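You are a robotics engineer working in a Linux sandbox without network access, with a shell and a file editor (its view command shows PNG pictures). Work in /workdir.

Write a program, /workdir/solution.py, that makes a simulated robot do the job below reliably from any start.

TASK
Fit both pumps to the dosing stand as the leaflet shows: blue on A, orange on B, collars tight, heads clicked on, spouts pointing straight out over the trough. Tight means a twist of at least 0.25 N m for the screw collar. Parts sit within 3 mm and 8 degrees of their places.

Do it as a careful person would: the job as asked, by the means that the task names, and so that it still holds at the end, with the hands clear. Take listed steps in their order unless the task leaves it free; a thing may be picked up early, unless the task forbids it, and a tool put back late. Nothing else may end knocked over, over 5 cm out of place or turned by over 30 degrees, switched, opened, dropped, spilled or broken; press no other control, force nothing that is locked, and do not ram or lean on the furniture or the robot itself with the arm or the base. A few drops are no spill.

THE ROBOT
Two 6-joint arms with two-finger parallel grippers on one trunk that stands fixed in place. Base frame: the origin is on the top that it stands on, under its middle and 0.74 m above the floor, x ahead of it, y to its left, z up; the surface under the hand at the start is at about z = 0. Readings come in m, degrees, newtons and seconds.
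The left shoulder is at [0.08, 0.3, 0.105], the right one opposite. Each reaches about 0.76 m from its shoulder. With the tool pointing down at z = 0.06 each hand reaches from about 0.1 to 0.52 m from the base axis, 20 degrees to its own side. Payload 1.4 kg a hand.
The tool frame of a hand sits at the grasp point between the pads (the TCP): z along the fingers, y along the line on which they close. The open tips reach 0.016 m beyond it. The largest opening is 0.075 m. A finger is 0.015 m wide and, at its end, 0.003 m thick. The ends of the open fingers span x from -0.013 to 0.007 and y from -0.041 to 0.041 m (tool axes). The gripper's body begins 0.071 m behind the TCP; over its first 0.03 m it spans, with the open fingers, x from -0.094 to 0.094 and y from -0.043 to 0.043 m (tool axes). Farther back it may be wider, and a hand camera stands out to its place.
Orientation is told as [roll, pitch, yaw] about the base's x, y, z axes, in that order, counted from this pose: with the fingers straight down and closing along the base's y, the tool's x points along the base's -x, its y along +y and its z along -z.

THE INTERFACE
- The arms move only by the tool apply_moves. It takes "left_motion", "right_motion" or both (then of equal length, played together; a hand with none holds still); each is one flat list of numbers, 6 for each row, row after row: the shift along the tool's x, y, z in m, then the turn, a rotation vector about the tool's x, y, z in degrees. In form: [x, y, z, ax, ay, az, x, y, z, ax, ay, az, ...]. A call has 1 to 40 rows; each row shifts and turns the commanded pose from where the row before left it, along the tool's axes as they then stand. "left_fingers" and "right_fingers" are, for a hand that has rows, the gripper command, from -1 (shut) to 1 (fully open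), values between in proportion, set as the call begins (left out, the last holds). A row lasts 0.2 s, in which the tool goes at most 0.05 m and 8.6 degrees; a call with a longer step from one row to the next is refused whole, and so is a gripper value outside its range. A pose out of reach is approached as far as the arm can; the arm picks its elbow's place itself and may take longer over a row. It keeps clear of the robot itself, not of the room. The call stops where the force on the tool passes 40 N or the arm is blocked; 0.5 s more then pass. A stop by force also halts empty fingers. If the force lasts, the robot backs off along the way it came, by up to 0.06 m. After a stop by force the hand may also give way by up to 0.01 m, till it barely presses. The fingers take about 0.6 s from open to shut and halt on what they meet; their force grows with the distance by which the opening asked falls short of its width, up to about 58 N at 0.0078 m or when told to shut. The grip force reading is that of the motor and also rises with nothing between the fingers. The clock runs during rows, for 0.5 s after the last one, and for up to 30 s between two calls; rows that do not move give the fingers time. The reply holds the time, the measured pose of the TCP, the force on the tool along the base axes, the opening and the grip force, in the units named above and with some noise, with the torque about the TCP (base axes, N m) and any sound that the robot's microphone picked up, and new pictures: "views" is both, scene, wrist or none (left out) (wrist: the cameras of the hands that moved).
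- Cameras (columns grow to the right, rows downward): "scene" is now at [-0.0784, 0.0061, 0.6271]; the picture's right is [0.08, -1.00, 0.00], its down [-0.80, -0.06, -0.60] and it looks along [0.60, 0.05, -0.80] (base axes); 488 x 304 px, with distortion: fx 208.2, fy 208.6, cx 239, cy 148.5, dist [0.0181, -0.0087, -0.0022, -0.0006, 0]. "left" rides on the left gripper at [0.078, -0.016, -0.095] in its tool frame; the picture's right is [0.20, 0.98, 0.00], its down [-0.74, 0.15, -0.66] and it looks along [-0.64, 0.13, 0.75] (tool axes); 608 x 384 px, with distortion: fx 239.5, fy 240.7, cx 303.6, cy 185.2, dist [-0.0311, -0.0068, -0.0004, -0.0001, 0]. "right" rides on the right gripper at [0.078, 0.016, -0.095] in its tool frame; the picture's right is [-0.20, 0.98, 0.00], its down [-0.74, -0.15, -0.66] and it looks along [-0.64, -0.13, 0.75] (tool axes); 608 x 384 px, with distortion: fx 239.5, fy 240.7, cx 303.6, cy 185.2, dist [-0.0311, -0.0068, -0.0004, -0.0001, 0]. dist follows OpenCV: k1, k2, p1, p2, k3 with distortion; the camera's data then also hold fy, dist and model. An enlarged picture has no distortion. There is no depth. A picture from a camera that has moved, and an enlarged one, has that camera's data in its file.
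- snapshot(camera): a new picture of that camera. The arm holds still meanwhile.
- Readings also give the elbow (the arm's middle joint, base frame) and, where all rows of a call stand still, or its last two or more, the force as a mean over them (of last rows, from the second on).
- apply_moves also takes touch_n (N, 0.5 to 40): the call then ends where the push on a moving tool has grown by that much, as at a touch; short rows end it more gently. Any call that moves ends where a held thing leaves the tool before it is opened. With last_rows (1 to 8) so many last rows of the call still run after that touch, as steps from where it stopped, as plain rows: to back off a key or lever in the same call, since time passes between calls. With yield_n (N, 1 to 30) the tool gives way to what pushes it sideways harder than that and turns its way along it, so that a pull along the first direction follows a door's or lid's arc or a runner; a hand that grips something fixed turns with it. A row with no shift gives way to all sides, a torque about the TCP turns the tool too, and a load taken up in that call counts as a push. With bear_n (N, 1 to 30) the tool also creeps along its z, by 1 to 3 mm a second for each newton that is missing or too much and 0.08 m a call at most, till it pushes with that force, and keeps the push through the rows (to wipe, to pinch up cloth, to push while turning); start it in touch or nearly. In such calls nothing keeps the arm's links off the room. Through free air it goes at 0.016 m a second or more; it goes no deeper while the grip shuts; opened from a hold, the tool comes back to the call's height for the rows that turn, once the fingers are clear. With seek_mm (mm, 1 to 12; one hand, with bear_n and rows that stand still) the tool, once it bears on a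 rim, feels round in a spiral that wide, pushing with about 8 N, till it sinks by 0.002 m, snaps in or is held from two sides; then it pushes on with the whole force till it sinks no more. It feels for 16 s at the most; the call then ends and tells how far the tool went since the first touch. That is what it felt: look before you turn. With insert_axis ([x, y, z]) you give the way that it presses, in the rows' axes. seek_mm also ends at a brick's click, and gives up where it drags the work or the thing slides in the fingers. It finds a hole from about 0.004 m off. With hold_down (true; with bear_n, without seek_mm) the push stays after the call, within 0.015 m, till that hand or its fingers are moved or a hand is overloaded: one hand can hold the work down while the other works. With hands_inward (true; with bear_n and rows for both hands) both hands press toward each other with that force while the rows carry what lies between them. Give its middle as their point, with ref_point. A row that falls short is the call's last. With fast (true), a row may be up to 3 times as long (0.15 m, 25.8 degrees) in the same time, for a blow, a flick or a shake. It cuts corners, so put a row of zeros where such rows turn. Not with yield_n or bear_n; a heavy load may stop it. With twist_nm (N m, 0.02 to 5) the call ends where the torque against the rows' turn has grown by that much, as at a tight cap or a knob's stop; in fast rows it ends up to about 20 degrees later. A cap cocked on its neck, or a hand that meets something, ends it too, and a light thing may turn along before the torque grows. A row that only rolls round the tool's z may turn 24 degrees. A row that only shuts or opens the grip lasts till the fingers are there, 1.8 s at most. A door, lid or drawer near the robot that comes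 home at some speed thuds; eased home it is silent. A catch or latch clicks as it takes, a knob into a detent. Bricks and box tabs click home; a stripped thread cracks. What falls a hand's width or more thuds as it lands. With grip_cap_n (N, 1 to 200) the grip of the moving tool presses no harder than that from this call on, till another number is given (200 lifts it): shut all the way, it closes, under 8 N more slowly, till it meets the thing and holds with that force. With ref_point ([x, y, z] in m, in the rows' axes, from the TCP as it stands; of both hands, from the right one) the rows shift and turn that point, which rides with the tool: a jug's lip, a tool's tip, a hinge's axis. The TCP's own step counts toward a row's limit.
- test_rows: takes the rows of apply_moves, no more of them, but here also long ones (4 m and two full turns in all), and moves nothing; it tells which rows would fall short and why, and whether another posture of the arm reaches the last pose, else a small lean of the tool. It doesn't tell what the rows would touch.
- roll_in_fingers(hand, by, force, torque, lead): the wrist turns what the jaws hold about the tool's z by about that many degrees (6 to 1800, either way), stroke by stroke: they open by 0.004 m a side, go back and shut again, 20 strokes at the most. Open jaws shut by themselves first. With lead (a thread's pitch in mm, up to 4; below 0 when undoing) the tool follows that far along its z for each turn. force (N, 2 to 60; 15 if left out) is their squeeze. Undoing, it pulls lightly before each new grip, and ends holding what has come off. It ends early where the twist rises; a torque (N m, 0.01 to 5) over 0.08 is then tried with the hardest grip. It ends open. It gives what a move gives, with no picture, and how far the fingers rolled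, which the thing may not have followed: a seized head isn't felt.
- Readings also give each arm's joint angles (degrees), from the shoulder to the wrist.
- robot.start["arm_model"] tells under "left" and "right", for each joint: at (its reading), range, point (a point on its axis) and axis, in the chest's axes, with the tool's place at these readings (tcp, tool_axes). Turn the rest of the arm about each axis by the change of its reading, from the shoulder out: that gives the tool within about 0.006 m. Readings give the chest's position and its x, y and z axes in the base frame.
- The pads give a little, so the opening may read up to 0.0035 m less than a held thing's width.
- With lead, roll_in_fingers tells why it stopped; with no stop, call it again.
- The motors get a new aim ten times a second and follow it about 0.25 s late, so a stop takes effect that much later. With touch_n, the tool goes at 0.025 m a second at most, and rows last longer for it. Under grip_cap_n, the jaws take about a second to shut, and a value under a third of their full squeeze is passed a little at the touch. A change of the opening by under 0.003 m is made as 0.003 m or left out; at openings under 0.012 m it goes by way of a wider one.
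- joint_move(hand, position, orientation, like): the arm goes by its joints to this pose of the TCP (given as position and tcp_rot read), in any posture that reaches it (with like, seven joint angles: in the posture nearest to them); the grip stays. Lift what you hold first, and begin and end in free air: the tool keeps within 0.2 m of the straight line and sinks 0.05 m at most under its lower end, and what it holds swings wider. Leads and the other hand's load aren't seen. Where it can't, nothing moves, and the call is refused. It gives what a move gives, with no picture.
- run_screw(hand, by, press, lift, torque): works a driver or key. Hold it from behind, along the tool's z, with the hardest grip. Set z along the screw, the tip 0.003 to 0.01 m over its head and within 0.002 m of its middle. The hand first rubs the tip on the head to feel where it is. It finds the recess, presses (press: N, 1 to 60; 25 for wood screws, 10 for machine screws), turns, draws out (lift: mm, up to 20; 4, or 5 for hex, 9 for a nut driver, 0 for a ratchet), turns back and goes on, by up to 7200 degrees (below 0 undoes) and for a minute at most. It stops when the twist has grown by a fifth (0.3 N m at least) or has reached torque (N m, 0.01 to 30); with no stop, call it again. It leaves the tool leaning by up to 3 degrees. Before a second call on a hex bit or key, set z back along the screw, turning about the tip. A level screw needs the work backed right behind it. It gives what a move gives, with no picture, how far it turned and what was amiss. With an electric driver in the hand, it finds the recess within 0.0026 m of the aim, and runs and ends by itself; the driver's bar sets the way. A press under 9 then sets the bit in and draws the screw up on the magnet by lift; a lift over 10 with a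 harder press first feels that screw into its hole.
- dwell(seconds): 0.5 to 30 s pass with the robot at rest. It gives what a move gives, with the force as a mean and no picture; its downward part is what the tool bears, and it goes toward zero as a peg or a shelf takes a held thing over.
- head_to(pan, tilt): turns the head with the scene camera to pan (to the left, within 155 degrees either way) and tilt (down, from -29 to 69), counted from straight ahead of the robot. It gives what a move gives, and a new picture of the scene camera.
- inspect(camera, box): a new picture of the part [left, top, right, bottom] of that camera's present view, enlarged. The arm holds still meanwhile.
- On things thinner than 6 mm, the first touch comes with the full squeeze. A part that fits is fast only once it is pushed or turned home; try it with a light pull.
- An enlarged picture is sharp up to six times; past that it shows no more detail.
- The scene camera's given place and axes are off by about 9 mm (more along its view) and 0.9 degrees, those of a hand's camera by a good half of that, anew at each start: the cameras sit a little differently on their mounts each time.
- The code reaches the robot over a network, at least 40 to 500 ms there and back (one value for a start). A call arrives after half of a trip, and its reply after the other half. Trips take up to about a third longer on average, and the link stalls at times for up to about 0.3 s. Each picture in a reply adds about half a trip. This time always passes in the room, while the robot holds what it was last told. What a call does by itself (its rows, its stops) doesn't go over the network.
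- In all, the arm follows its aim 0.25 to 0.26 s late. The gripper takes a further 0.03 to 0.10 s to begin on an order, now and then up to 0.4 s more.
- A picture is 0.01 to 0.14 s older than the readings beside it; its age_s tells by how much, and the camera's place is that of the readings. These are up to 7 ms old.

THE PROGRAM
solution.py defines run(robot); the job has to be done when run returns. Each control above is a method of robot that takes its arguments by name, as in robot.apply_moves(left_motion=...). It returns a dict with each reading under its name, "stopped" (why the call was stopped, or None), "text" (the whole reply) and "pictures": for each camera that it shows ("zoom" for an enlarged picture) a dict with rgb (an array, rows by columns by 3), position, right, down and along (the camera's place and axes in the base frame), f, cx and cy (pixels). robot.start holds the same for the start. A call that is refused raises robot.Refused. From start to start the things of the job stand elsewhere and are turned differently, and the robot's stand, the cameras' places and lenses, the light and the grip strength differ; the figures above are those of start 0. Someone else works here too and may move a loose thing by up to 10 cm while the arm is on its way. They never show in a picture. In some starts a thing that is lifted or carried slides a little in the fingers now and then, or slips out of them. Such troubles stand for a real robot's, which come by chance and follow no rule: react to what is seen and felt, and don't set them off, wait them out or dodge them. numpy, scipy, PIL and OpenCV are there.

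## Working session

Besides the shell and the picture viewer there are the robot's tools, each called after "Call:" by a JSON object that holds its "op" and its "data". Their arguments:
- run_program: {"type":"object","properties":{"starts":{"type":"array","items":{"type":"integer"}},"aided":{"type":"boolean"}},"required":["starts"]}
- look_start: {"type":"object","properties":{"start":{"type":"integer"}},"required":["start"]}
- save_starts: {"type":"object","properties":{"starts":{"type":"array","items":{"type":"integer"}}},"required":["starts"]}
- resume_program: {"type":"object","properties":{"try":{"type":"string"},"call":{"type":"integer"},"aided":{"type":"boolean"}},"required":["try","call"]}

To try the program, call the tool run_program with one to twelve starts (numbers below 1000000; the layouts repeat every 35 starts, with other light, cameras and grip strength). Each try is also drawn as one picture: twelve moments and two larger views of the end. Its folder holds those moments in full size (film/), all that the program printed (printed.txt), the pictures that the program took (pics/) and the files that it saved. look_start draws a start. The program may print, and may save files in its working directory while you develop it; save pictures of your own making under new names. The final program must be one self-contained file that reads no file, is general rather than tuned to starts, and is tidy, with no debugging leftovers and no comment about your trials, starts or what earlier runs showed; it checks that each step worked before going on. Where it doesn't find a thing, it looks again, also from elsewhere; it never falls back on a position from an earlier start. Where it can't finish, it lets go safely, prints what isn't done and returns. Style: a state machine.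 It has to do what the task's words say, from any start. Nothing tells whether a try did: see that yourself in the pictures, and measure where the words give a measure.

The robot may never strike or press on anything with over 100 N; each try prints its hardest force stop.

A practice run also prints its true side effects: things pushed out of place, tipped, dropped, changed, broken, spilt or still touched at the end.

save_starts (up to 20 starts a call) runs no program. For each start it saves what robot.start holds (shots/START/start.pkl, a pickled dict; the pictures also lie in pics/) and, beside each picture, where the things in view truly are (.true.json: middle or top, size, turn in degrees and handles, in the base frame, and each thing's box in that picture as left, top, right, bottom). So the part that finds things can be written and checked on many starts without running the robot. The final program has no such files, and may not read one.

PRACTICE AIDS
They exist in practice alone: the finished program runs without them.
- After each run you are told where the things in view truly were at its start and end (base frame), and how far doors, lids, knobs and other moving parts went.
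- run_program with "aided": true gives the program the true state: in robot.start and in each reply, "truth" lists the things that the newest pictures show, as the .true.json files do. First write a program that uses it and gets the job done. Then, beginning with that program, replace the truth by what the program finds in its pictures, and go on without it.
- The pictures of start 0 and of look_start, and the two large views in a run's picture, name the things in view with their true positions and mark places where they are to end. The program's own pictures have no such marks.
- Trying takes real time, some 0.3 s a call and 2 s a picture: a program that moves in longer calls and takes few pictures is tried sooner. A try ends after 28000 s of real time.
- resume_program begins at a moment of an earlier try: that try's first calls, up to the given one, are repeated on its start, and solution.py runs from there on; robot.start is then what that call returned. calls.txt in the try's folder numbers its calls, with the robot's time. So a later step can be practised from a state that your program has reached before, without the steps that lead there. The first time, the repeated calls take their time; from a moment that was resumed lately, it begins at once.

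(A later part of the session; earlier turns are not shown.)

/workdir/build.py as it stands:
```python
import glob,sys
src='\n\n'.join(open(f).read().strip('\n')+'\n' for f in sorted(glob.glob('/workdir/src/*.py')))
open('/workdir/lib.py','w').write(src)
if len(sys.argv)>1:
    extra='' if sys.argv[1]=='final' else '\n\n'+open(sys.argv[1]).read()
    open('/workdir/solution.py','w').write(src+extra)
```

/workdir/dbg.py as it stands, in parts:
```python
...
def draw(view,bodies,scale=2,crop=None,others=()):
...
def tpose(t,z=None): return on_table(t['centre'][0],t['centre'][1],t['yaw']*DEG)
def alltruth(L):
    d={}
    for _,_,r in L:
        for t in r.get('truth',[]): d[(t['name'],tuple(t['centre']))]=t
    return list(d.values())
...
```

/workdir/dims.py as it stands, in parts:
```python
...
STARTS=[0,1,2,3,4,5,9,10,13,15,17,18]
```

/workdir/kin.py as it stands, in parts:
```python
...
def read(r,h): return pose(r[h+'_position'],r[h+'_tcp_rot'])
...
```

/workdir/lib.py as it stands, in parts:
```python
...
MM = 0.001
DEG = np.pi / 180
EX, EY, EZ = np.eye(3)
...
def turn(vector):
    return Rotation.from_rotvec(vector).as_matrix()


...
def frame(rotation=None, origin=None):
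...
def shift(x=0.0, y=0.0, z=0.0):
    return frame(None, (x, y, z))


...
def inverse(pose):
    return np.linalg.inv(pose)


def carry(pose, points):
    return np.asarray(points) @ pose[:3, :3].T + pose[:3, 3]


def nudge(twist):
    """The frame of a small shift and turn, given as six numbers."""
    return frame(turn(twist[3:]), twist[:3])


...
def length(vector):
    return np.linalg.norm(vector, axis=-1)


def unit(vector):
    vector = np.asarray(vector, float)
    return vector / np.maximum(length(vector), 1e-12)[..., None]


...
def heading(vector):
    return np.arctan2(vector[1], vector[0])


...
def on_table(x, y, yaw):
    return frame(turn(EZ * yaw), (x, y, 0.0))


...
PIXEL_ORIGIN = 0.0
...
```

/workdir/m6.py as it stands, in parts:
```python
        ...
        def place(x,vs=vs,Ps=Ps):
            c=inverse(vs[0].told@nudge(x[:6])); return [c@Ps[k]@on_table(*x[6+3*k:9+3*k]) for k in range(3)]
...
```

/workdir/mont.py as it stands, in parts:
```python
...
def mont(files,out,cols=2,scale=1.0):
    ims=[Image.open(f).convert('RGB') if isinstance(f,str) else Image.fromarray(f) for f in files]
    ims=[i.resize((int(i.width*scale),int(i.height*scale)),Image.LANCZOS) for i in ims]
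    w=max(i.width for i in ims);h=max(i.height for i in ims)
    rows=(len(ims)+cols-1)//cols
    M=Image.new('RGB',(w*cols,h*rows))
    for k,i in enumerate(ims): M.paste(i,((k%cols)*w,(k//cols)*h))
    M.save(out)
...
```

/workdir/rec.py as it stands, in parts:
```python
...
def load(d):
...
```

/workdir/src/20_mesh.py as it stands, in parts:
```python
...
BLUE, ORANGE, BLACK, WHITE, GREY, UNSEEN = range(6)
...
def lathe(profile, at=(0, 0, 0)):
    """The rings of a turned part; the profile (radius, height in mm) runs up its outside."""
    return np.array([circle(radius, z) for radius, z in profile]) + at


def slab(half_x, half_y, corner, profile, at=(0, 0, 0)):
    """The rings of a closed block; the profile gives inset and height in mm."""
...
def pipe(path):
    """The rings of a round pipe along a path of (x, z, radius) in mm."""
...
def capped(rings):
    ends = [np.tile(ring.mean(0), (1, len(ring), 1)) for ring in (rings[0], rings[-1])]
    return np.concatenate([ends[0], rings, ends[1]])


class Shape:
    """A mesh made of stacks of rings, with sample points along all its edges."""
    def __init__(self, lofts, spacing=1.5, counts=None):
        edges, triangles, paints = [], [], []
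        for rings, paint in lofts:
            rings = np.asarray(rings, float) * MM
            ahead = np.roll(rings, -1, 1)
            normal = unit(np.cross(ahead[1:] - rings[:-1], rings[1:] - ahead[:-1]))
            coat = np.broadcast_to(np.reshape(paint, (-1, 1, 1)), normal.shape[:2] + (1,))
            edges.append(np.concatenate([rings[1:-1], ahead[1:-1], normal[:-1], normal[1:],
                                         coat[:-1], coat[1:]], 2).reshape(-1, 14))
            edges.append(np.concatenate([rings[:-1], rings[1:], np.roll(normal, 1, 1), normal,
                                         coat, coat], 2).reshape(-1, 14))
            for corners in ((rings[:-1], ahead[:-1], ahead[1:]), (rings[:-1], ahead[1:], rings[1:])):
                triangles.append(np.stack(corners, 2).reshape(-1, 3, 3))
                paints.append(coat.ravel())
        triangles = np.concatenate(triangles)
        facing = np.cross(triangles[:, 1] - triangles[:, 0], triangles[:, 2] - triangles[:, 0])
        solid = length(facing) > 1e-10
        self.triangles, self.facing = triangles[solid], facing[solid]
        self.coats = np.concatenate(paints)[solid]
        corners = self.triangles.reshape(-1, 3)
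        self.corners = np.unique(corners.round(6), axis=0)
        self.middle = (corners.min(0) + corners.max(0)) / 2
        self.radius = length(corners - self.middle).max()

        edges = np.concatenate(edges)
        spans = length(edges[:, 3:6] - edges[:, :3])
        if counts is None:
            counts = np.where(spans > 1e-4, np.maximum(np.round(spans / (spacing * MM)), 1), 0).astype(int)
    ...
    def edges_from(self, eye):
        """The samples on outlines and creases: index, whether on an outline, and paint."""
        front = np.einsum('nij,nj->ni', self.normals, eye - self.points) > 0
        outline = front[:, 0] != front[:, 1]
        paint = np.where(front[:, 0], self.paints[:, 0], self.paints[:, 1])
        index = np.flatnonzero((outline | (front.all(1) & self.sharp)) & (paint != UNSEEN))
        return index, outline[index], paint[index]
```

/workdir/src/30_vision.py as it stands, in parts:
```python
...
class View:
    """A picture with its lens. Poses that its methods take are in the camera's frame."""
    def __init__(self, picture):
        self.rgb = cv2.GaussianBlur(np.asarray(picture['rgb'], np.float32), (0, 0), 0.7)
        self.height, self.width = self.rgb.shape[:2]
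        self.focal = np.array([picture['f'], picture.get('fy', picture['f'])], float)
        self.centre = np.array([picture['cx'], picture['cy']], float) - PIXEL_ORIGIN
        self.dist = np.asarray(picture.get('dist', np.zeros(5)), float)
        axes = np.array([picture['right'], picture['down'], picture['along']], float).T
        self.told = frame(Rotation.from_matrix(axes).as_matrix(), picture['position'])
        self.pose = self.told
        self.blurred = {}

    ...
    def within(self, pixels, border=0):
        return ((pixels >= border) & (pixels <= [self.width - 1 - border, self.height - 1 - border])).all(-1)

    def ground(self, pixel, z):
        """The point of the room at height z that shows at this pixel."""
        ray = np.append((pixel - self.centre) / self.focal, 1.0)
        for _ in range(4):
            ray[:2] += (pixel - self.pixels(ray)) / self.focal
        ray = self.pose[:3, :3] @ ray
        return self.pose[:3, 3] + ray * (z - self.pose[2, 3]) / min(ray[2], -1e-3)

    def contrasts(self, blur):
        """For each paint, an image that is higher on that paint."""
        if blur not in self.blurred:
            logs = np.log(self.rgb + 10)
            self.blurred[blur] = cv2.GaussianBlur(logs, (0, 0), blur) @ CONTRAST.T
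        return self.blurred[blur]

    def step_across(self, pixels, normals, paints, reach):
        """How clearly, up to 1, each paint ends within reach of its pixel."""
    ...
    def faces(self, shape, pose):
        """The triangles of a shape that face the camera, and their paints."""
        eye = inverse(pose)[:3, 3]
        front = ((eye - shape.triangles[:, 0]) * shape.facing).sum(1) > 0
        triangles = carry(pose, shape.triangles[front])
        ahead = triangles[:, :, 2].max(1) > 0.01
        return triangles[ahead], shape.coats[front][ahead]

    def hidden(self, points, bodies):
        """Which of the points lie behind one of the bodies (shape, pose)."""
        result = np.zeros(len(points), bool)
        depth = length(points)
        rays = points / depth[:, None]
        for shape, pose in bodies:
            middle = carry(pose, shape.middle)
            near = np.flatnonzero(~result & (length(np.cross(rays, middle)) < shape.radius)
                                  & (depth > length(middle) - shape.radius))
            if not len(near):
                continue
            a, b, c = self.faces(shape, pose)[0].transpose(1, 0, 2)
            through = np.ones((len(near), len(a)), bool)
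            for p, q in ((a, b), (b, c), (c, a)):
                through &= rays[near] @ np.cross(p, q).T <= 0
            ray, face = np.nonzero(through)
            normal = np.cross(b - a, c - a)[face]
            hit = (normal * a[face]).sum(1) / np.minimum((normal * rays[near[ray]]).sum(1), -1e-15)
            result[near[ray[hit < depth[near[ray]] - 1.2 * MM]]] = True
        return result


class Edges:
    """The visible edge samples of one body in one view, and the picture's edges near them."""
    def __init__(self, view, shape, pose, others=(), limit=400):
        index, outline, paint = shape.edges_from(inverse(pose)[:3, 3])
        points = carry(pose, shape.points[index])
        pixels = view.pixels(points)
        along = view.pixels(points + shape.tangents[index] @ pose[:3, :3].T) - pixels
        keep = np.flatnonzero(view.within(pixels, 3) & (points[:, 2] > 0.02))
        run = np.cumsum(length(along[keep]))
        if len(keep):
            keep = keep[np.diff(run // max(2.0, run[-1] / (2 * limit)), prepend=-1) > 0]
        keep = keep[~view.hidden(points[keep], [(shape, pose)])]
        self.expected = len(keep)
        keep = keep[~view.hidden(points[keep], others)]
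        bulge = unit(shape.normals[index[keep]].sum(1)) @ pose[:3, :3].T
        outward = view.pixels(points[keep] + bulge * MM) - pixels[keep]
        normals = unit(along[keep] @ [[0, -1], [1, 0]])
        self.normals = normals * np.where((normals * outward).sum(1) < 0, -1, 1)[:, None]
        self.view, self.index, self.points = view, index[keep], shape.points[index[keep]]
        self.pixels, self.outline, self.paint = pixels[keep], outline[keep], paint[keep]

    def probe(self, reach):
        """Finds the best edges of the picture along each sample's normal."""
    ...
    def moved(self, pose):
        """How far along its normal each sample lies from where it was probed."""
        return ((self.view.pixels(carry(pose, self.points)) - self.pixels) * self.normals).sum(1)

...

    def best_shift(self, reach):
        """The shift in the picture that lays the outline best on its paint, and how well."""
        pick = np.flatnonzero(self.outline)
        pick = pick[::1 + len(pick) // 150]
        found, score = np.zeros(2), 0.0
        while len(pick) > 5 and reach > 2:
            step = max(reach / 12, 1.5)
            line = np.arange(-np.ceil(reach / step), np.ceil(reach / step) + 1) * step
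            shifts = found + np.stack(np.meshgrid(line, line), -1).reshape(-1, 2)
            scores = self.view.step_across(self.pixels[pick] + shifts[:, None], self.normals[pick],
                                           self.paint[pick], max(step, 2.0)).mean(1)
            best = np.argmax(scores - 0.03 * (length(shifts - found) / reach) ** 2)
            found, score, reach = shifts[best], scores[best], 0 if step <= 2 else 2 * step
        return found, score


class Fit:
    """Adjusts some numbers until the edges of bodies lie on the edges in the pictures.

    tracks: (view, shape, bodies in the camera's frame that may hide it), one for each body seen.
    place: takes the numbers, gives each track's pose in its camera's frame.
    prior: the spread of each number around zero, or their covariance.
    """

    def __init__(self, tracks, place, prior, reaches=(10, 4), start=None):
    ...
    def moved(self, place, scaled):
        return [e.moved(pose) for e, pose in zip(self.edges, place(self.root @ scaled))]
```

View /workdir/v/a.png

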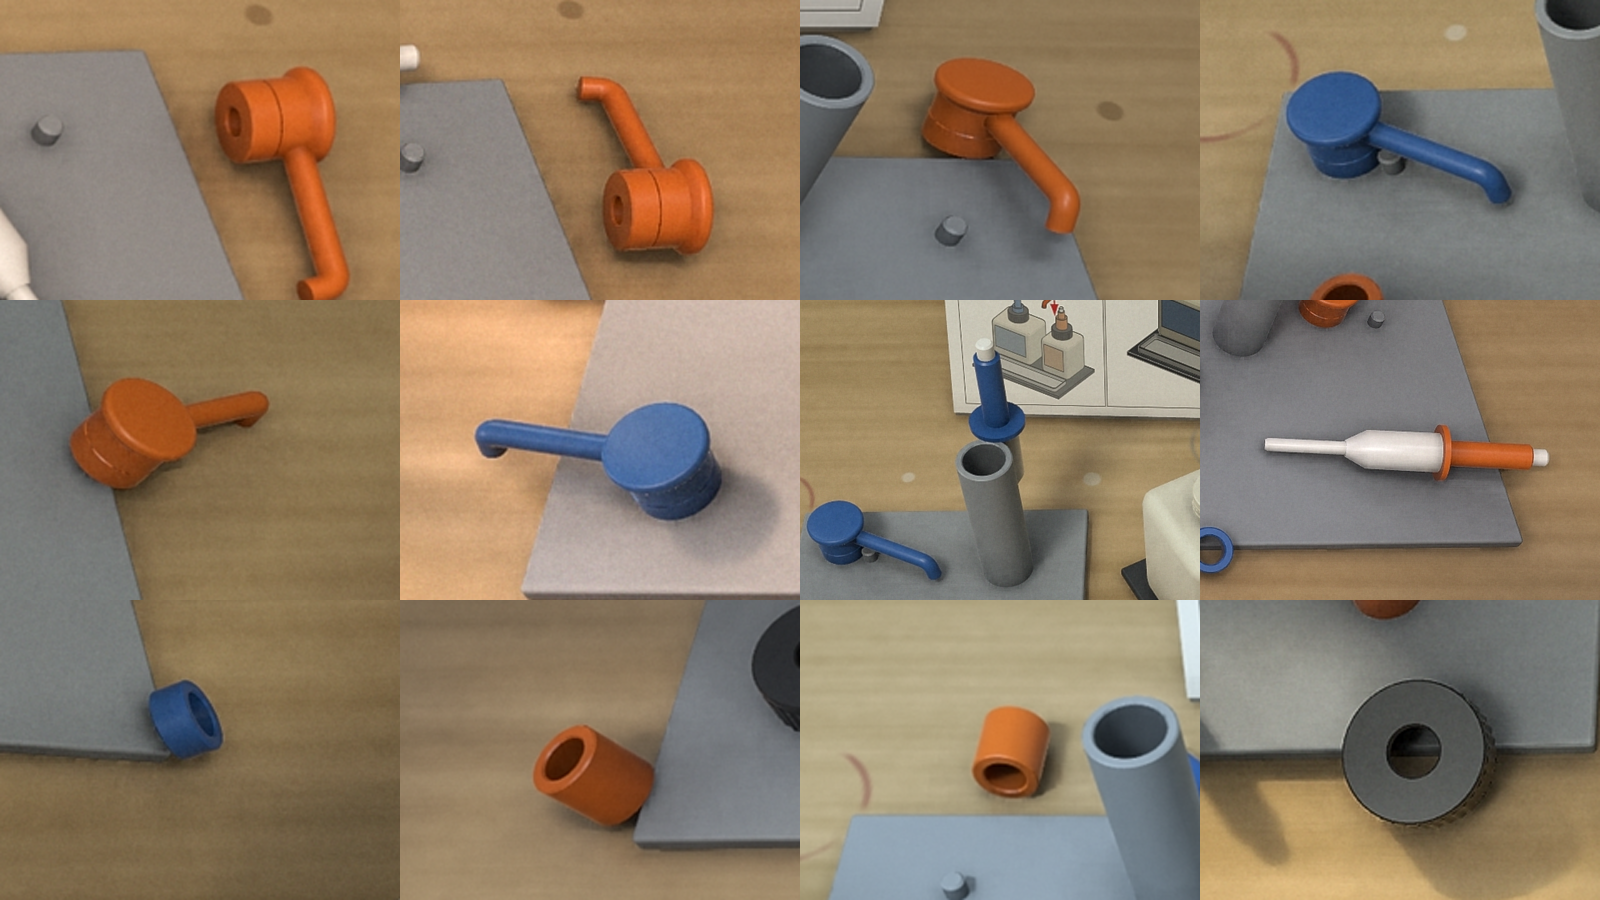

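```bash
cd /workdir; python3 - <<'E'
s=open('src/30_vision.py').read()
i=s.index('class Fit:')
old=s[i:]
d=open('dims.py').read()
open('dims.py','w').write(d+'\n'+old.replace('class Fit:','class PFit:'))
s=s[:i]
# drop best_shift, add slopes
j=s.index('    def best_shift')
s=s[:j]+'''    def slopes(self, pose):
        """How each sample moves along its normal with a twist of the body."""
        points = carry(pose, self.points)
        here = self.view.pixels(points)
        pushes = np.stack([((self.view.pixels(points + 1e-5 * axis) - here) * self.normals).sum(1)
                           for axis in pose[:3, :3].T], 1) * 1e5
        return np.hstack([pushes, np.cross(self.points, pushes)])


class Fit:
    """Twists bodies (shape, pose in the camera's frame) until their edges lie on the picture's.

    prior is the covariance of all their twists; reaches are the search widths of the rounds, in pixels.
    """

    def __init__(self, view, bodies, others, prior, reaches, start=None):
        count = len(bodies)
        twists = np.zeros((count, 6)) if start is None else start.reshape(count, 6)
        firmness = inverse(prior)
        for reach in reaches:
            placed = [(shape, pose @ nudge(twist)) for (shape, pose), twist in zip(bodies, twists)]
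            self.edges = [Edges(view, *placed[k], placed[:k] + placed[k + 1:] + others) for k in range(count)]
            slopes = [edges.slopes(pose) for edges, (_, pose) in zip(self.edges, placed)]
            for edges in self.edges:
                edges.probe(reach)
            for spread in np.geomspace(reach / 2, max(reach / 6, 1.0), 8):
                information, pull = firmness.copy(), -firmness @ twists.ravel()
                self.odds = []
                for k, edges in enumerate(self.edges):
                    gaps, odds = edges.pull(edges.moved(bodies[k][1] @ nudge(twists[k])), spread)
                    # Samples of one body err together, so many of them count as fewer.
                    weighted = slopes[k].T * odds / (0.5 + len(odds) / 150) / max(spread / 2, 1.0)
                    own = slice(6 * k, 6 * k + 6)
                    information[own, own] += weighted @ slopes[k]
                    pull[own] += weighted @ gaps
                    self.odds.append(odds)
                twists = twists + np.linalg.solve(information, pull).reshape(count, 6)
        self.twists = twists.ravel()
        self.covariance = inverse(information)
        self.strain = np.sqrt(self.twists @ firmness @ self.twists)
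        self.poses = [pose @ nudge(twist) for (_, pose), twist in zip(bodies, twists)]
        self.hits = np.array([(odds > 0.2).sum() for odds in self.odds])
        self.support = self.hits / np.maximum([len(odds) for odds in self.odds], 1)


def narrowing(reach, last=4.0):
    """Search widths from this one down to the last."""
    reach = max(reach, 1.5 * last)
    return np.geomspace(reach, last, int(np.ceil(np.log2(reach / last))) + 1)
'''
s=s.replace('''    def hidden(self''','''    def cover(self, bodies, grow=0):
        """The mask of the pixels that the bodies (shape, pose) fill."""
        mask = np.zeros((self.height, self.width), np.uint8)
        for shape, pose in bodies:
            corners = np.clip(self.pixels(self.faces(shape, pose)), -5000, 5000)
            for triangle in np.rint(corners * 16).astype(np.int32):
                cv2.fillConvexPoly(mask, triangle, 1, shift=4)
        return cv2.dilate(mask, np.ones((2 * grow + 1,) * 2, np.uint8)) > 0

    def hidden(self''')
s=s.replace('''        ahead = triangles[:, :, 2].max(1) > 0.01
        return triangles[ahead], shape.coats[front][ahead]''','''        return triangles[triangles[:, :, 2].min(1) > 0.005]''').replace('self.faces(shape, pose)[0].transpose','self.faces(shape, pose).transpose').replace('face the camera, and their paints.','face the camera.').replace(' - PIXEL_ORIGIN',' - 0.5')
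open('src/30_vision.py','w').write(s)
s=open('src/20_mesh.py').read()
s=s.replace("edges, triangles, paints = [], [], []","edges, triangles = [], []").replace("                paints.append(coat.ravel())\n","").replace("        self.coats = np.concatenate(paints)[solid]\n","")
s+='''

class Block:
    """A box with rounded upright edges (sizes in mm), for distances; a cylinder is one."""

    def __init__(self, half_x, half_y, corner, low, high, at=(0, 0, 0), rotation=None):
        self.pose = frame(rotation, np.multiply(at, MM)) @ shift(z=(low + high) / 2 * MM)
        self.half = np.array([half_x - corner, half_y - corner, (high - low) / 2]) * MM
        self.corner = corner * MM
        self.radius = np.hypot(length(self.half[:2]) + self.corner, self.half[2])

    def distance(self, pose, points):
        """From each point to this block on a body with that pose; below zero inside."""
        out = np.abs(carry(inverse(pose @ self.pose), points)) - self.half
        side = corner_distance(out[..., 0], out[..., 1]) - self.corner
        return corner_distance(side, out[..., 2])


def corner_distance(a, b):
    return np.hypot(np.maximum(a, 0), np.maximum(b, 0)) + np.minimum(np.maximum(a, b), 0)


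def drum(radius, low, high, at=(0, 0, 0), rotation=None):
    return Block(radius, radius, radius, low, high, at, rotation)
'''
open('src/20_mesh.py','w').write(s)
E
cat > m7.py <<'E'
# parametric part models for dimension fitting
from dbg import *
D={'barrel':dict(z0=-95,rt=4,z1=-53,rc=5.5,z2=-40,rb=11.3,rf=16.5,zf=3,rs=7.5,zs=54,rp=5.3,zp=62),
 'collar':dict(ro=23.5,ri=9,h=20,t=3,rn=19),'ringb':dict(ro=13,ri=8.5,h=12),'ringo':dict(ro=13,ri=8.5,h=27),
 'head':dict(ri=5.6,rb=15,zd=22,rd=18,h=27,z1=17,x2=61,z2=13.5,x3=66.5,z3=10,x4=68,z4=2,r1=5,r3=4.7)}
def barrel(p): return lambda d,c=None:Shape([(lathe([(0,d['z0']),(d['rt'],d['z0']),(d['rt'],d['z1']),(d['rc'],d['z1']),(d['rb'],d['z2']),(d['rb'],0),(d['rf'],0),(d['rf'],d['zf']),(d['rs'],d['zf']),(d['rs'],d['zs']),(d['rp'],d['zs']),(d['rp'],d['zp']),(0,d['zp'])]),[WHITE]*5+[p]*5+[WHITE]*2)],1.5,c)
def collar(d,c=None): return Shape([(lathe([(d['ri'],d['h']-d['t']),(d['rn'],d['h']-d['t']),(d['rn'],0),(d['ro'],0),(d['ro'],d['h']),(d['ri'],d['h']),(d['ri'],d['h']-d['t']),(d['ri']+0.05,d['h']-d['t'])]),BLACK)],1.2,c)
def ring(p): return lambda d,c=None:Shape([(lathe([(d['ri'],d['h']/2),(d['ri'],0),(d['ro'],0),(d['ro'],d['h']),(d['ri'],d['h']),(d['ri'],d['h']/2)]),p)],1.0,c)
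def head(p): return lambda d,c=None:Shape([(lathe([(0,8),(d['ri'],8),(d['ri'],0),(d['rb'],0),(d['rb'],d['zd']),(d['rd'],d['zd']),(d['rd'],d['h']),(0,d['h'])]),p),(pipe([(13,d['z1'],d['r1']),(d['x2'],d['z2'],d['r1']),(d['x3'],d['z3'],d['r3']),(d['x4'],d['z4'],d['r3'])]),p)],1.2,c)
B={'blue pump barrel':(barrel(BLUE),D['barrel']),'orange pump barrel':(barrel(ORANGE),D['barrel']),'screw collar':(collar,D['collar']),'blue stroke ring':(ring(BLUE),D['ringb']),'orange stroke ring':(ring(ORANGE),D['ringo']),'blue pump head':(head(BLUE),D['head']),'orange pump head':(head(ORANGE),D['head'])}
E
cat > src/25_models.py <<'E'
# ---------------------------------------------------------------- the things of the job (sizes in mm)

BOARD_TOP = 8 * MM
NECKS = {BLUE: np.array([-56.1, 30.1, 114]) * MM, ORANGE: np.array([64.0, 30.1, 114]) * MM}
TO_TROUGH = -EY


class Kind:
    """A kind of thing: its mesh, the blocks that enclose it, and how it may come to lie.

    Each rest is a rotation, the number of headings worth trying with it, and how unusual it is.
    A part's z is its axis, pointing up when it is fitted.
    """

    def __init__(self, name, paint, shape, blocks, rests=()):
        self.name, self.paint, self.shape, self.blocks, self.rests = name, paint, shape, blocks, rests
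        self.anchor = shape.points[shape.paints[:, 0] == paint].mean(0)
        self.height = shape.corners[:, 2].max()


def tipped(axis, degrees):
    return turn(axis * degrees * DEG)


def stand_kind():
    quarter = np.linspace(0, np.pi / 2, 5)
    wall = ([(9.1 * (1 - np.sin(a)), 15.3 - 9.2 * np.cos(a)) for a in quarter]
            + [(9.1 * (1 - np.cos(a)), 89.0 + 9.2 * np.sin(a)) for a in quarter])
    lofts = [(slab(120, 74.8, 0, [(0, 0), (0, 5.1)]), BLACK),
             (slab(104, 28, 0, [(0, 5), (0, 15)], (0, -41, 0)), UNSEEN)]
    blocks = [Block(120, 75, 0, 0, 6), Block(107, 30, 0, 0, 18, (0, -41, 0))]
    for paint, half in ((BLUE, 52.5), (ORANGE, 37.5)):
        at = NECKS[paint] / MM * (1, 1, 0)
        lofts += [(slab(half, 37.5, 9.2, wall, at), [UNSEEN] * 5 + [WHITE] * 6),
                  (lathe([(17.9, 98), (17.9, 113.9), (12.3, 113.9), (12.3, 98)], at), WHITE)]
        blocks += [Block(half, 37.5, 9, 0, 98, at), drum(18.5, 90, 114, at)]
    return Kind('stand', BLACK, Shape(lofts, 2.5), blocks)


def board_kind(side):
    tube, peg = (45 * side, 50, 0), (-45 * side, 60, 0)
    lofts = [(slab(94.4, 99.7, 0, [(0, 0), (0, 7)]), GREY),
             (lathe([(16.3, 7), (16.3, 110), (12.3, 110), (12.3, 8), (0, 8)], tube), GREY),
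             (lathe([(3.7, 7), (3.7, 14), (0, 14)], peg), GREY)]
    return Kind('board', GREY, Shape(lofts, 2.5),
                [Block(95, 100, 0, -20, 8), drum(16.5, 0, 110, tube), drum(4, 0, 15, peg)])


def leaflet_kind():
    slope = tipped(EX, 70)
    sheet = slab(210, 141, 0, [(0, -3), (0, 0)], (0, 141, 0)) @ slope.T
    return Kind('leaflet', WHITE, Shape([(sheet, WHITE)], 4),
                [Block(210, 141, 0, -4, 0, slope @ (0, 141, 0), slope), Block(210, 96, 0, 0, 4, (0, 96, 0))])


def barrel_kind(paint):
    profile = [(0, -95), (4, -95), (4, -53), (5.5, -53), (11.3, -40), (11.3, 0), (16.5, 0), (16.5, 3),
               (7.5, 3), (7.5, 54), (5.3, 54), (5.3, 62), (0, 62)]
    shape = Shape([(lathe(profile), [WHITE] * 5 + [paint] * 5 + [WHITE] * 2)])
    return Kind('barrel', paint, shape,
                [drum(4, -95, -50), drum(11.3, -50, 0), drum(16.5, 0, 3), drum(7.5, 0, 62)],
                [(tipped(EY, 84), 48, 0), (np.eye(3), 1, 0.03)])


def collar_kind():
    profile = [(9, 17), (19, 17), (19, 0), (23.5, 0), (23.5, 20), (9, 20), (9, 17), (9.05, 17)]
    return Kind('collar', BLACK, Shape([(lathe(profile), BLACK)], 1.2), [drum(24, 0, 20)],
                [(np.eye(3), 1, 0), (tipped(EY, 17), 8, 0), (tipped(EY, 180), 1, 0.05), (tipped(EY, 90), 24, 0.05)])


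def ring_kind(paint, height):
    profile = [(8.5, height / 2), (8.5, 0), (13, 0), (13, height), (8.5, height), (8.5, height / 2)]
    return Kind('ring', paint, Shape([(lathe(profile), paint)], 1.0), [drum(13, 0, height)],
                [(np.eye(3), 1, 0), (tipped(EY, 30), 12, 0.02), (tipped(EY, 90), 25, 0.02)])


def head_kind(paint):
    profile = [(0, 8), (5.6, 8), (5.6, 0), (15, 0), (15, 22), (18, 22), (18, 27), (0, 27)]
    spout = pipe([(13, 17, 5), (61, 13.5, 5), (66.5, 10, 4.7), (68, 2, 4.7)])
    return Kind('head', paint, Shape([(lathe(profile), paint), (spout, paint)], 1.2),
                [drum(15, 0, 22), drum(18, 22, 27), drum(5, 10, 68, (0, 0, 18), tipped(EY, 94)),
                 drum(5, 2, 15, (68, 0, 0))],
                [(np.eye(3), 48, 0), (tipped(EX, 83), 48, 0.02), (tipped(EX, -83), 48, 0.02),
                 (tipped(EX, 180), 48, 0.05)])


def finger_shape(side):
    """A finger in the tool's frame, with the jaws shut."""
    levels = [(-66, -60, 7, 3.5, 25), (-47.2, -59.3, 7, 2.4, 21.2), (-12.3, -28, 7, 0.2, 6.8), (16, -6, 5.5, 0, 2.9)]
    rings = [[(front, outer * side, z), (back, outer * side, z), (back, inner * side, z),
              (front, inner * side, z)][::side] for z, back, front, inner, outer in levels]
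    return Shape([(capped(np.array(rings)), [UNSEEN, UNSEEN, BLACK, BLACK, BLACK])], 0.7)


FINGERS = {side: finger_shape(side) for side in (1, -1)}
PALM = Shape([(slab(52, 60, 0, [(0, -92), (0, -58)], (-44, 0, 0)), UNSEEN)], 20)
WRIST = Shape([(slab(36, 36, 20, [(0, -270), (0, -90)], (-44, 0, 0)), UNSEEN)], 20)


def hand_bodies(pose, opening):
    return [(FINGERS[side], pose @ shift(y=side * opening / 2)) for side in FINGERS] + [(PALM, pose)]
E
cat > src/35_finder.py <<'E'
# ---------------------------------------------------------------- finding things in a picture

def outline_of(view, shape, pose, limit=110):
    """Pixels, outward normals and paints along a body's outline, hidden stretches included."""
    index, outline, paint = shape.edges_from(inverse(pose)[:3, 3])
    keep = np.flatnonzero(outline)
    keep = keep[::1 + len(keep) // limit]
    points = carry(pose, shape.points[index[keep]])
    outward = unit(np.cross(shape.tangents[index[keep]] @ pose[:3, :3].T, points))
    outward *= np.sign((outward * (shape.normals[index[keep]].sum(1) @ pose[:3, :3].T)).sum(1))[:, None]
    pixels = view.pixels(points)
    return pixels, unit(view.pixels(points + outward * MM) - pixels), paint[keep]


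def grid(*lines):
    return np.stack(np.meshgrid(*lines, indexing='ij'), -1).reshape(-1, len(lines))


def find_fixture(view, kind, xs, ys, yaws, others=()):
    """The pose of a thing that stands flat on the table within these ranges, and its support."""
    to_camera = inverse(view.pose)
    others = [(shape, to_camera @ pose) for shape, pose in others]
    blocked = view.cover(others)
    cell = grid(*[np.arange(-2, 3) * 0.01] * 2, [0.0])
    trials = []
    for x, y, yaw in grid(np.arange(*xs, 0.05), np.arange(*ys, 0.05), np.arange(*yaws, 6) * DEG):
        pixels, normals, paints = outline_of(view, kind.shape, to_camera @ on_table(x, y, yaw))
        spots = view.pixels(carry(to_camera, cell + (x, y, 0.03)))
        pixels = pixels + (spots - spots[len(cell) // 2])[:, None]
        steps = view.step_across(pixels, normals, paints, view.focal[0] * 0.012)
        scores = np.where(sample(blocked, pixels), 0.3, steps).mean(1)
        trials.append((scores.max(), on_table(*(cell[scores.argmax(), :2] + (x, y)), yaw)))
    trials.sort(key=lambda trial: -trial[0])
    prior = np.diag([0.02, 0.02, 0.01, 0.01, 0.01, 0.15]) ** 2
    fits = [Fit(view, [(kind.shape, to_camera @ pose)], others, prior, (10, 5, 3)) for _, pose in trials[:8]]
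    best = max(fits, key=lambda fit: fit.odds[0].sum() / (len(fit.odds[0]) + 20))
    return view.pose @ best.poses[0], best.support[0]


def sample(mask, pixels):
    at = np.rint(pixels).astype(np.int32)
    return mask[np.clip(at[..., 1], 0, mask.shape[0] - 1), np.clip(at[..., 0], 0, mask.shape[1] - 1)]


class Sighting:
    """A part as found in one picture: its pose in the room and how well it explains the picture."""

    def __init__(self, score, pose, covariance):
        self.score, self.pose, self.covariance = score, pose, covariance


class Search:
    """Looks for loose parts in one view, among the known bodies (shape, pose) that may hide them."""

    def __init__(self, view, known, ground):
        self.view, self.ground = view, ground
        self.to_camera = inverse(view.pose)
        self.known = [(shape, self.to_camera @ pose) for shape, pose in known]
        rows, columns = np.mgrid[0:view.height:4, 0:view.width:4]
        spots = view.ground(np.stack([columns, rows], -1).reshape(-1, 2) + 1.5, 0.021)
        size = (view.width, view.height)
        blocked = view.hidden(carry(self.to_camera, spots), self.known).reshape(rows.shape)
        self.blocked = cv2.resize(blocked.astype(np.float32), size) > 0.5
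        nearby = (spots[:, 0] > 0.03) & (spots[:, 0] < 0.7) & (np.abs(spots[:, 1]) < 0.7)
        self.open = (cv2.resize(nearby.reshape(rows.shape).astype(np.float32), size) > 0.5) & ~self.blocked
        logs = np.log(view.rgb + 10)
        redness, blueness = logs[..., 0] - logs[..., 1], logs[..., 2] - logs[..., 0]
        table = self.open if self.open.sum() > 100 else np.ones_like(self.open)
        self.masks = {ORANGE: redness > np.clip(np.percentile(redness[table], 80) + 0.2, 0.36, 0.56),
                      BLUE: blueness > np.clip(np.percentile(blueness[table], 90) + 0.25, 0.3, 0.5)}

    def scale(self, point):
        """Pixels for a metre at that point of the room."""
        return self.view.focal[0] / max(carry(self.to_camera, point)[2], 0.03)

    def patches(self, paint):
        """Where something of this paint shows: a pixel and a mask (none for black) for each place."""
        if paint == BLACK:
            return [(pixel, None) for pixel in self.dark_spots()]
        mask = cv2.morphologyEx(self.masks[paint].astype(np.uint8), cv2.MORPH_CLOSE, np.ones((3, 3), np.uint8))
        count, labels, stats, middles = cv2.connectedComponentsWithStats(mask)
        seen = np.bincount(labels[self.open], minlength=count)
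        found = []
        for k in np.argsort(-seen[1:])[:8] + 1:
            area = seen[k] / self.scale(self.view.ground(middles[k], 0.02)) ** 2
            if area > (7 * MM) ** 2 and seen[k] > max(12, 0.25 * stats[k, cv2.CC_STAT_AREA]):
                found.append((middles[k], labels == k))
        return found

    def dark_spots(self):
        """The pixels where a collar's width of the table is darker than all round it."""
        spots = grid(np.arange(0.03, 0.7, 0.003), np.arange(-0.7, 0.7, 0.003), [0.02])
        points = carry(self.to_camera, spots).reshape(len(np.unique(spots[:, 0])), -1, 3)
        pixels = self.view.pixels(points)
        valid = (self.view.within(pixels) & (points[..., 2] > 0.03) & sample(self.open, pixels)).astype(np.float32)
        dark = sample(self.view.contrasts(1.0)[..., BLACK], pixels)
        away = length(grid(*[np.arange(-13, 14) * 3.0] * 2)).reshape(27, 27)
        shares, means = [], []
        for area in (away < 21, (away > 28) & (away < 39)):
            shares.append(cv2.filter2D(valid, -1, area / area.sum()))
            means.append(cv2.filter2D(dark * valid, -1, area / area.sum()) / np.maximum(shares[-1], 0.01))
        depth = (means[0] - means[1]) * (shares[0] > 0.45) * (shares[1] > 0.3)
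        peaks = (depth >= cv2.dilate(depth, np.ones((15, 15), np.uint8))) & (depth > 0.45)
        return pixels[peaks][np.argsort(-depth[peaks])[:5]]

    def resting(self, kind, rotation, pixel):
        """The pose in which a part, so turned, shows at that pixel and lies on what is under it."""
        offsets = (kind.shape.points[::9] - kind.anchor) @ rotation.T
        lowest = self.view.ground(pixel, -offsets[:, 2].min())
        upward = (self.view.pose[:3, 3] - lowest) / (self.view.pose[2, 3] - lowest[2])
        spots = lowest + np.linspace(0, BOARD_TOP, 9)[:, None] * upward
        points = spots[:, None] + offsets
        free = (points[..., 2] - self.ground(points)).min(1) > -0.6 * MM
        return frame(rotation, spots[free.argmax()] - rotation @ kind.anchor)

    def guesses(self, kind, pixel):
        """The likeliest poses of a part near that pixel, for each way it may lie."""
        step = max(3 * MM * self.scale(self.view.ground(pixel, 0.02)), 1.5)
        shifts = grid(*[np.arange(-5, 6) * step] * 2)
        for rest, count, oddness in kind.rests:
            height = BOARD_TOP / 2 - ((kind.shape.corners - kind.anchor) @ rest.T)[:, 2].min()
            spot = self.view.ground(pixel, height)
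            trials = []
            for yaw in np.arange(count) * 2 * np.pi / count:
                rotation = turn(EZ * yaw) @ rest
                pose = self.to_camera @ frame(rotation, spot - rotation @ kind.anchor)
                pixels, normals, paints = outline_of(self.view, kind.shape, pose)
                pixels = pixels + shifts[:, None]
                steps = self.view.step_across(pixels, normals, paints, round(max(step, 2.0)))
                scores = np.where(sample(self.blocked, pixels), 0.35, steps).mean(1)
                trials.append((scores.max(), rotation, pixel + shifts[scores.argmax()]))
            scores = np.array([trial[0] for trial in trials])
            peaks = (scores >= np.roll(scores, 1)) & (scores >= np.roll(scores, -1)) & (scores > 0.15)
            for k in [k for k in np.argsort(-scores) if peaks[k]][:2]:
                yield self.resting(kind, *trials[k][1:]), oddness

    def settle(self, kind, pose, reach):
        """Fits a part that lies about so; its height stays close to the one at which it rests."""
        spread = np.zeros((6, 6))
        spread[:3, :3] = pose[:3, :3].T * (0.01, 0.01, 0.002)
        spread[3:, 3:] = np.eye(3) * 0.25
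        spread[:3, 3:] = np.cross(kind.anchor, spread[3:, 3:]).T
        return Fit(self.view, [(kind.shape, self.to_camera @ pose)], self.known, spread @ spread.T,
                   narrowing(reach * self.scale(pose[:3, 3]), 3.0))

    def rate(self, kind, fit, patch):
        edges = fit.edges[0]
        if len(edges.points) < 15:
            return 0.0
        filled = self.view.cover([(kind.shape, fit.poses[0])])
        outer = edges.outline & ~sample(filled, edges.pixels + 2.5 * edges.normals)
        sharp = self.view.step_across(edges.pixels[outer], edges.normals[outer], edges.paint[outer], 2)
        score = 0.5 * sharp.sum() / (outer.sum() + 2) + 0.5 * fit.support[0]
        if patch is not None:
            filled = cv2.dilate(filled.astype(np.uint8), np.ones((3, 3), np.uint8)) > 0
            score *= (patch & filled & self.open).sum() / (patch & self.open).sum()
        return score * (0.7 + 0.3 * min(1.0, 1.3 * len(edges.points) / edges.expected))

    def sighting(self, kind, pixel, patch):
        """The pose of a part of this kind that best explains a patch, if any."""
        trials = []
        for pose, oddness in self.guesses(kind, pixel):
            fit = self.settle(kind, pose, 7 * MM)
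            trials.append((self.rate(kind, fit, patch) - oddness, fit))
        if not trials:
            return None
        score, fit = max(trials, key=lambda trial: trial[0])
        pixel = self.view.pixels(carry(fit.poses[0], kind.anchor))
        fit = self.settle(kind, self.resting(kind, (self.view.pose @ fit.poses[0])[:3, :3], pixel), 0)
        return Sighting(score, self.view.pose @ fit.poses[0], fit.covariance)
E
python3 - <<'E'
s=open('src/30_vision.py').read()
a=s.index('    def ground(self'); b=s.index('    def contrasts')
s=s[:a]+'''    def ground(self, pixels, z):
        """The points of the room at height z that show at these pixels."""
        rays = np.ones(pixels.shape[:-1] + (3,))
        rays[..., :2] = (pixels - self.centre) / self.focal
        for _ in range(4 * self.dist.any()):
            rays[..., :2] += (pixels - self.pixels(rays)) / self.focal
        rays = rays @ self.pose[:3, :3].T
        return self.pose[:3, 3] + rays * (z - self.pose[2, 3]) / np.minimum(rays[..., 2:], -1e-3)

'''+s[b:]
s=s.replace('''        keep = np.flatnonzero(view.within(pixels, 3) & (points[:, 2] > 0.02))
''','''        keep = np.flatnonzero(view.within(pixels, 3) & (points[:, 2] > 0.02))
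        framed = max(len(keep), 1) / max(len(index), 1)
''').replace("self.expected = len(keep)","self.expected = max(len(keep), 1) / framed")
open('src/30_vision.py','w').write(s)
E
python3 build.py
cat > t.py <<'E'
from dims import *
import pickle,time
SC=pickle.load(open('v/scenecal0.5.pkl','rb'))
K=[stand_kind(),board_kind(1),board_kind(-1),leaflet_kind()]; ims=[]
for s in STARTS:
    L=load(f'005_start{s}'); tr={t['name'].split()[0]:t for t in alltruth(L)}
    v=View(L[3][2]['pictures']['scene']); t0=time.time(); known=[]; line=''
    for k,n,a in zip(K,('dosing','first','second','pump'),[((.15,.45),(-.25,.26),(0,360)),((.2,.5),(0,.46),(-126,-50)),((.2,.5),(-.45,.01),(-126,-50)),((.35,.65),(-.35,.36),(-126,-50))]):
        P,sup=find_fixture(v,k,*a,known); known.append((k.shape,P)); P=v.told@nudge(SC[s][:6])@inverse(v.told)@P
        E=inverse(tpose(tr[n]))@P; line+=' | %.2f %s %.0f'%(sup,(E[:3,3]*1000).round(),heading(E[:,0])/DEG)
    print(s,line,'%.1f'%(time.time()-t0)); ims.append(draw(v,known,1.5)[:330,130:630])
mont(ims[:6],'v/a.png',3)
E
python3 t.py
```

```text
0  | 0.92 [ 0. -1. -2.] 0 | 0.95 [-1.  2. -3.] -1 | 0.93 [ 4.  3. -6.] 0 | 0.92 [ -0. -60.   8.] -1 4.2
1  | 0.88 [-1.  1.  0.] 0 | 0.97 [-5.  5. -8.] 0 | 0.93 [ 2.  3. -5.] -1 | 0.86 [ -1. -89.  -2.] 1 4.2
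2  | 0.88 [ 1. -0.  1.] 0 | 0.95 [ 0. -1.  1.] -1 | 0.86 [ 3.  5. -6.] -1 | 0.92 [ -0. -65.  11.] 0 4.3
3  | 0.85 [-0. -0. -1.] 0 | 0.95 [-1.  1. -1.] -2 | 0.94 [ 2.  4. -7.] 0 | 0.90 [ -1. -66.  12.] -1 4.3
4  | 0.87 [ 0. -0. -1.] -0 | 0.88 [-3.  6. -6.] 0 | 0.81 [ 1.  3. -2.] 1 | 0.87 [  0. -67.  12.] -0 4.3
5  | 0.88 [-0. -1.  1.] 0 | 0.88 [-1.  2. -3.] -0 | 0.90 [ 0. -1.  1.] 1 | 0.93 [  3. -96.  27.] 8 4.3
9  | 0.92 [-1.  0.  2.] 0 | 0.98 [-1.  4. -3.] -1 | 0.90 [ 3.  4. -5.] -0 | 0.99 [ -0. -82.  -9.] -1 4.3
10  | 0.90 [-1. -0.  3.] 1 | 0.97 [-2.  4. -3.] -0 | 0.92 [ 3.  4. -8.] -1 | 0.90 [ -1. -67.  12.] -0 4.4
13  | 0.91 [-1.  0.  2.] -0 | 0.88 [-1.  1. -2.] -0 | 0.93 [ 3.  1. -3.] -0 | 0.78 [ -5. -95.   4.] 1 4.4
15  | 0.89 [ 0. -0. -0.] 0 | 0.96 [-0.  2. -2.] 1 | 0.90 [ 1.  1. -0.] 0 | 0.90 [  0. -61.   9.] 1 4.5
17  | 0.88 [-0. -3.  2.] -0 | 0.96 [ 2. -3.  5.] -1 | 0.96 [ 2.  4. -6.] 0 | 0.92 [ -3. -68.  13.] -2 4.5
18  | 0.90 [ 1.  0. -1.] -0 | 0.96 [-0.  2. -3.] -1 | 0.96 [ 2.  2. -3.] -1 | 0.90 [ -1. -47.   2.] -3 4.4
```

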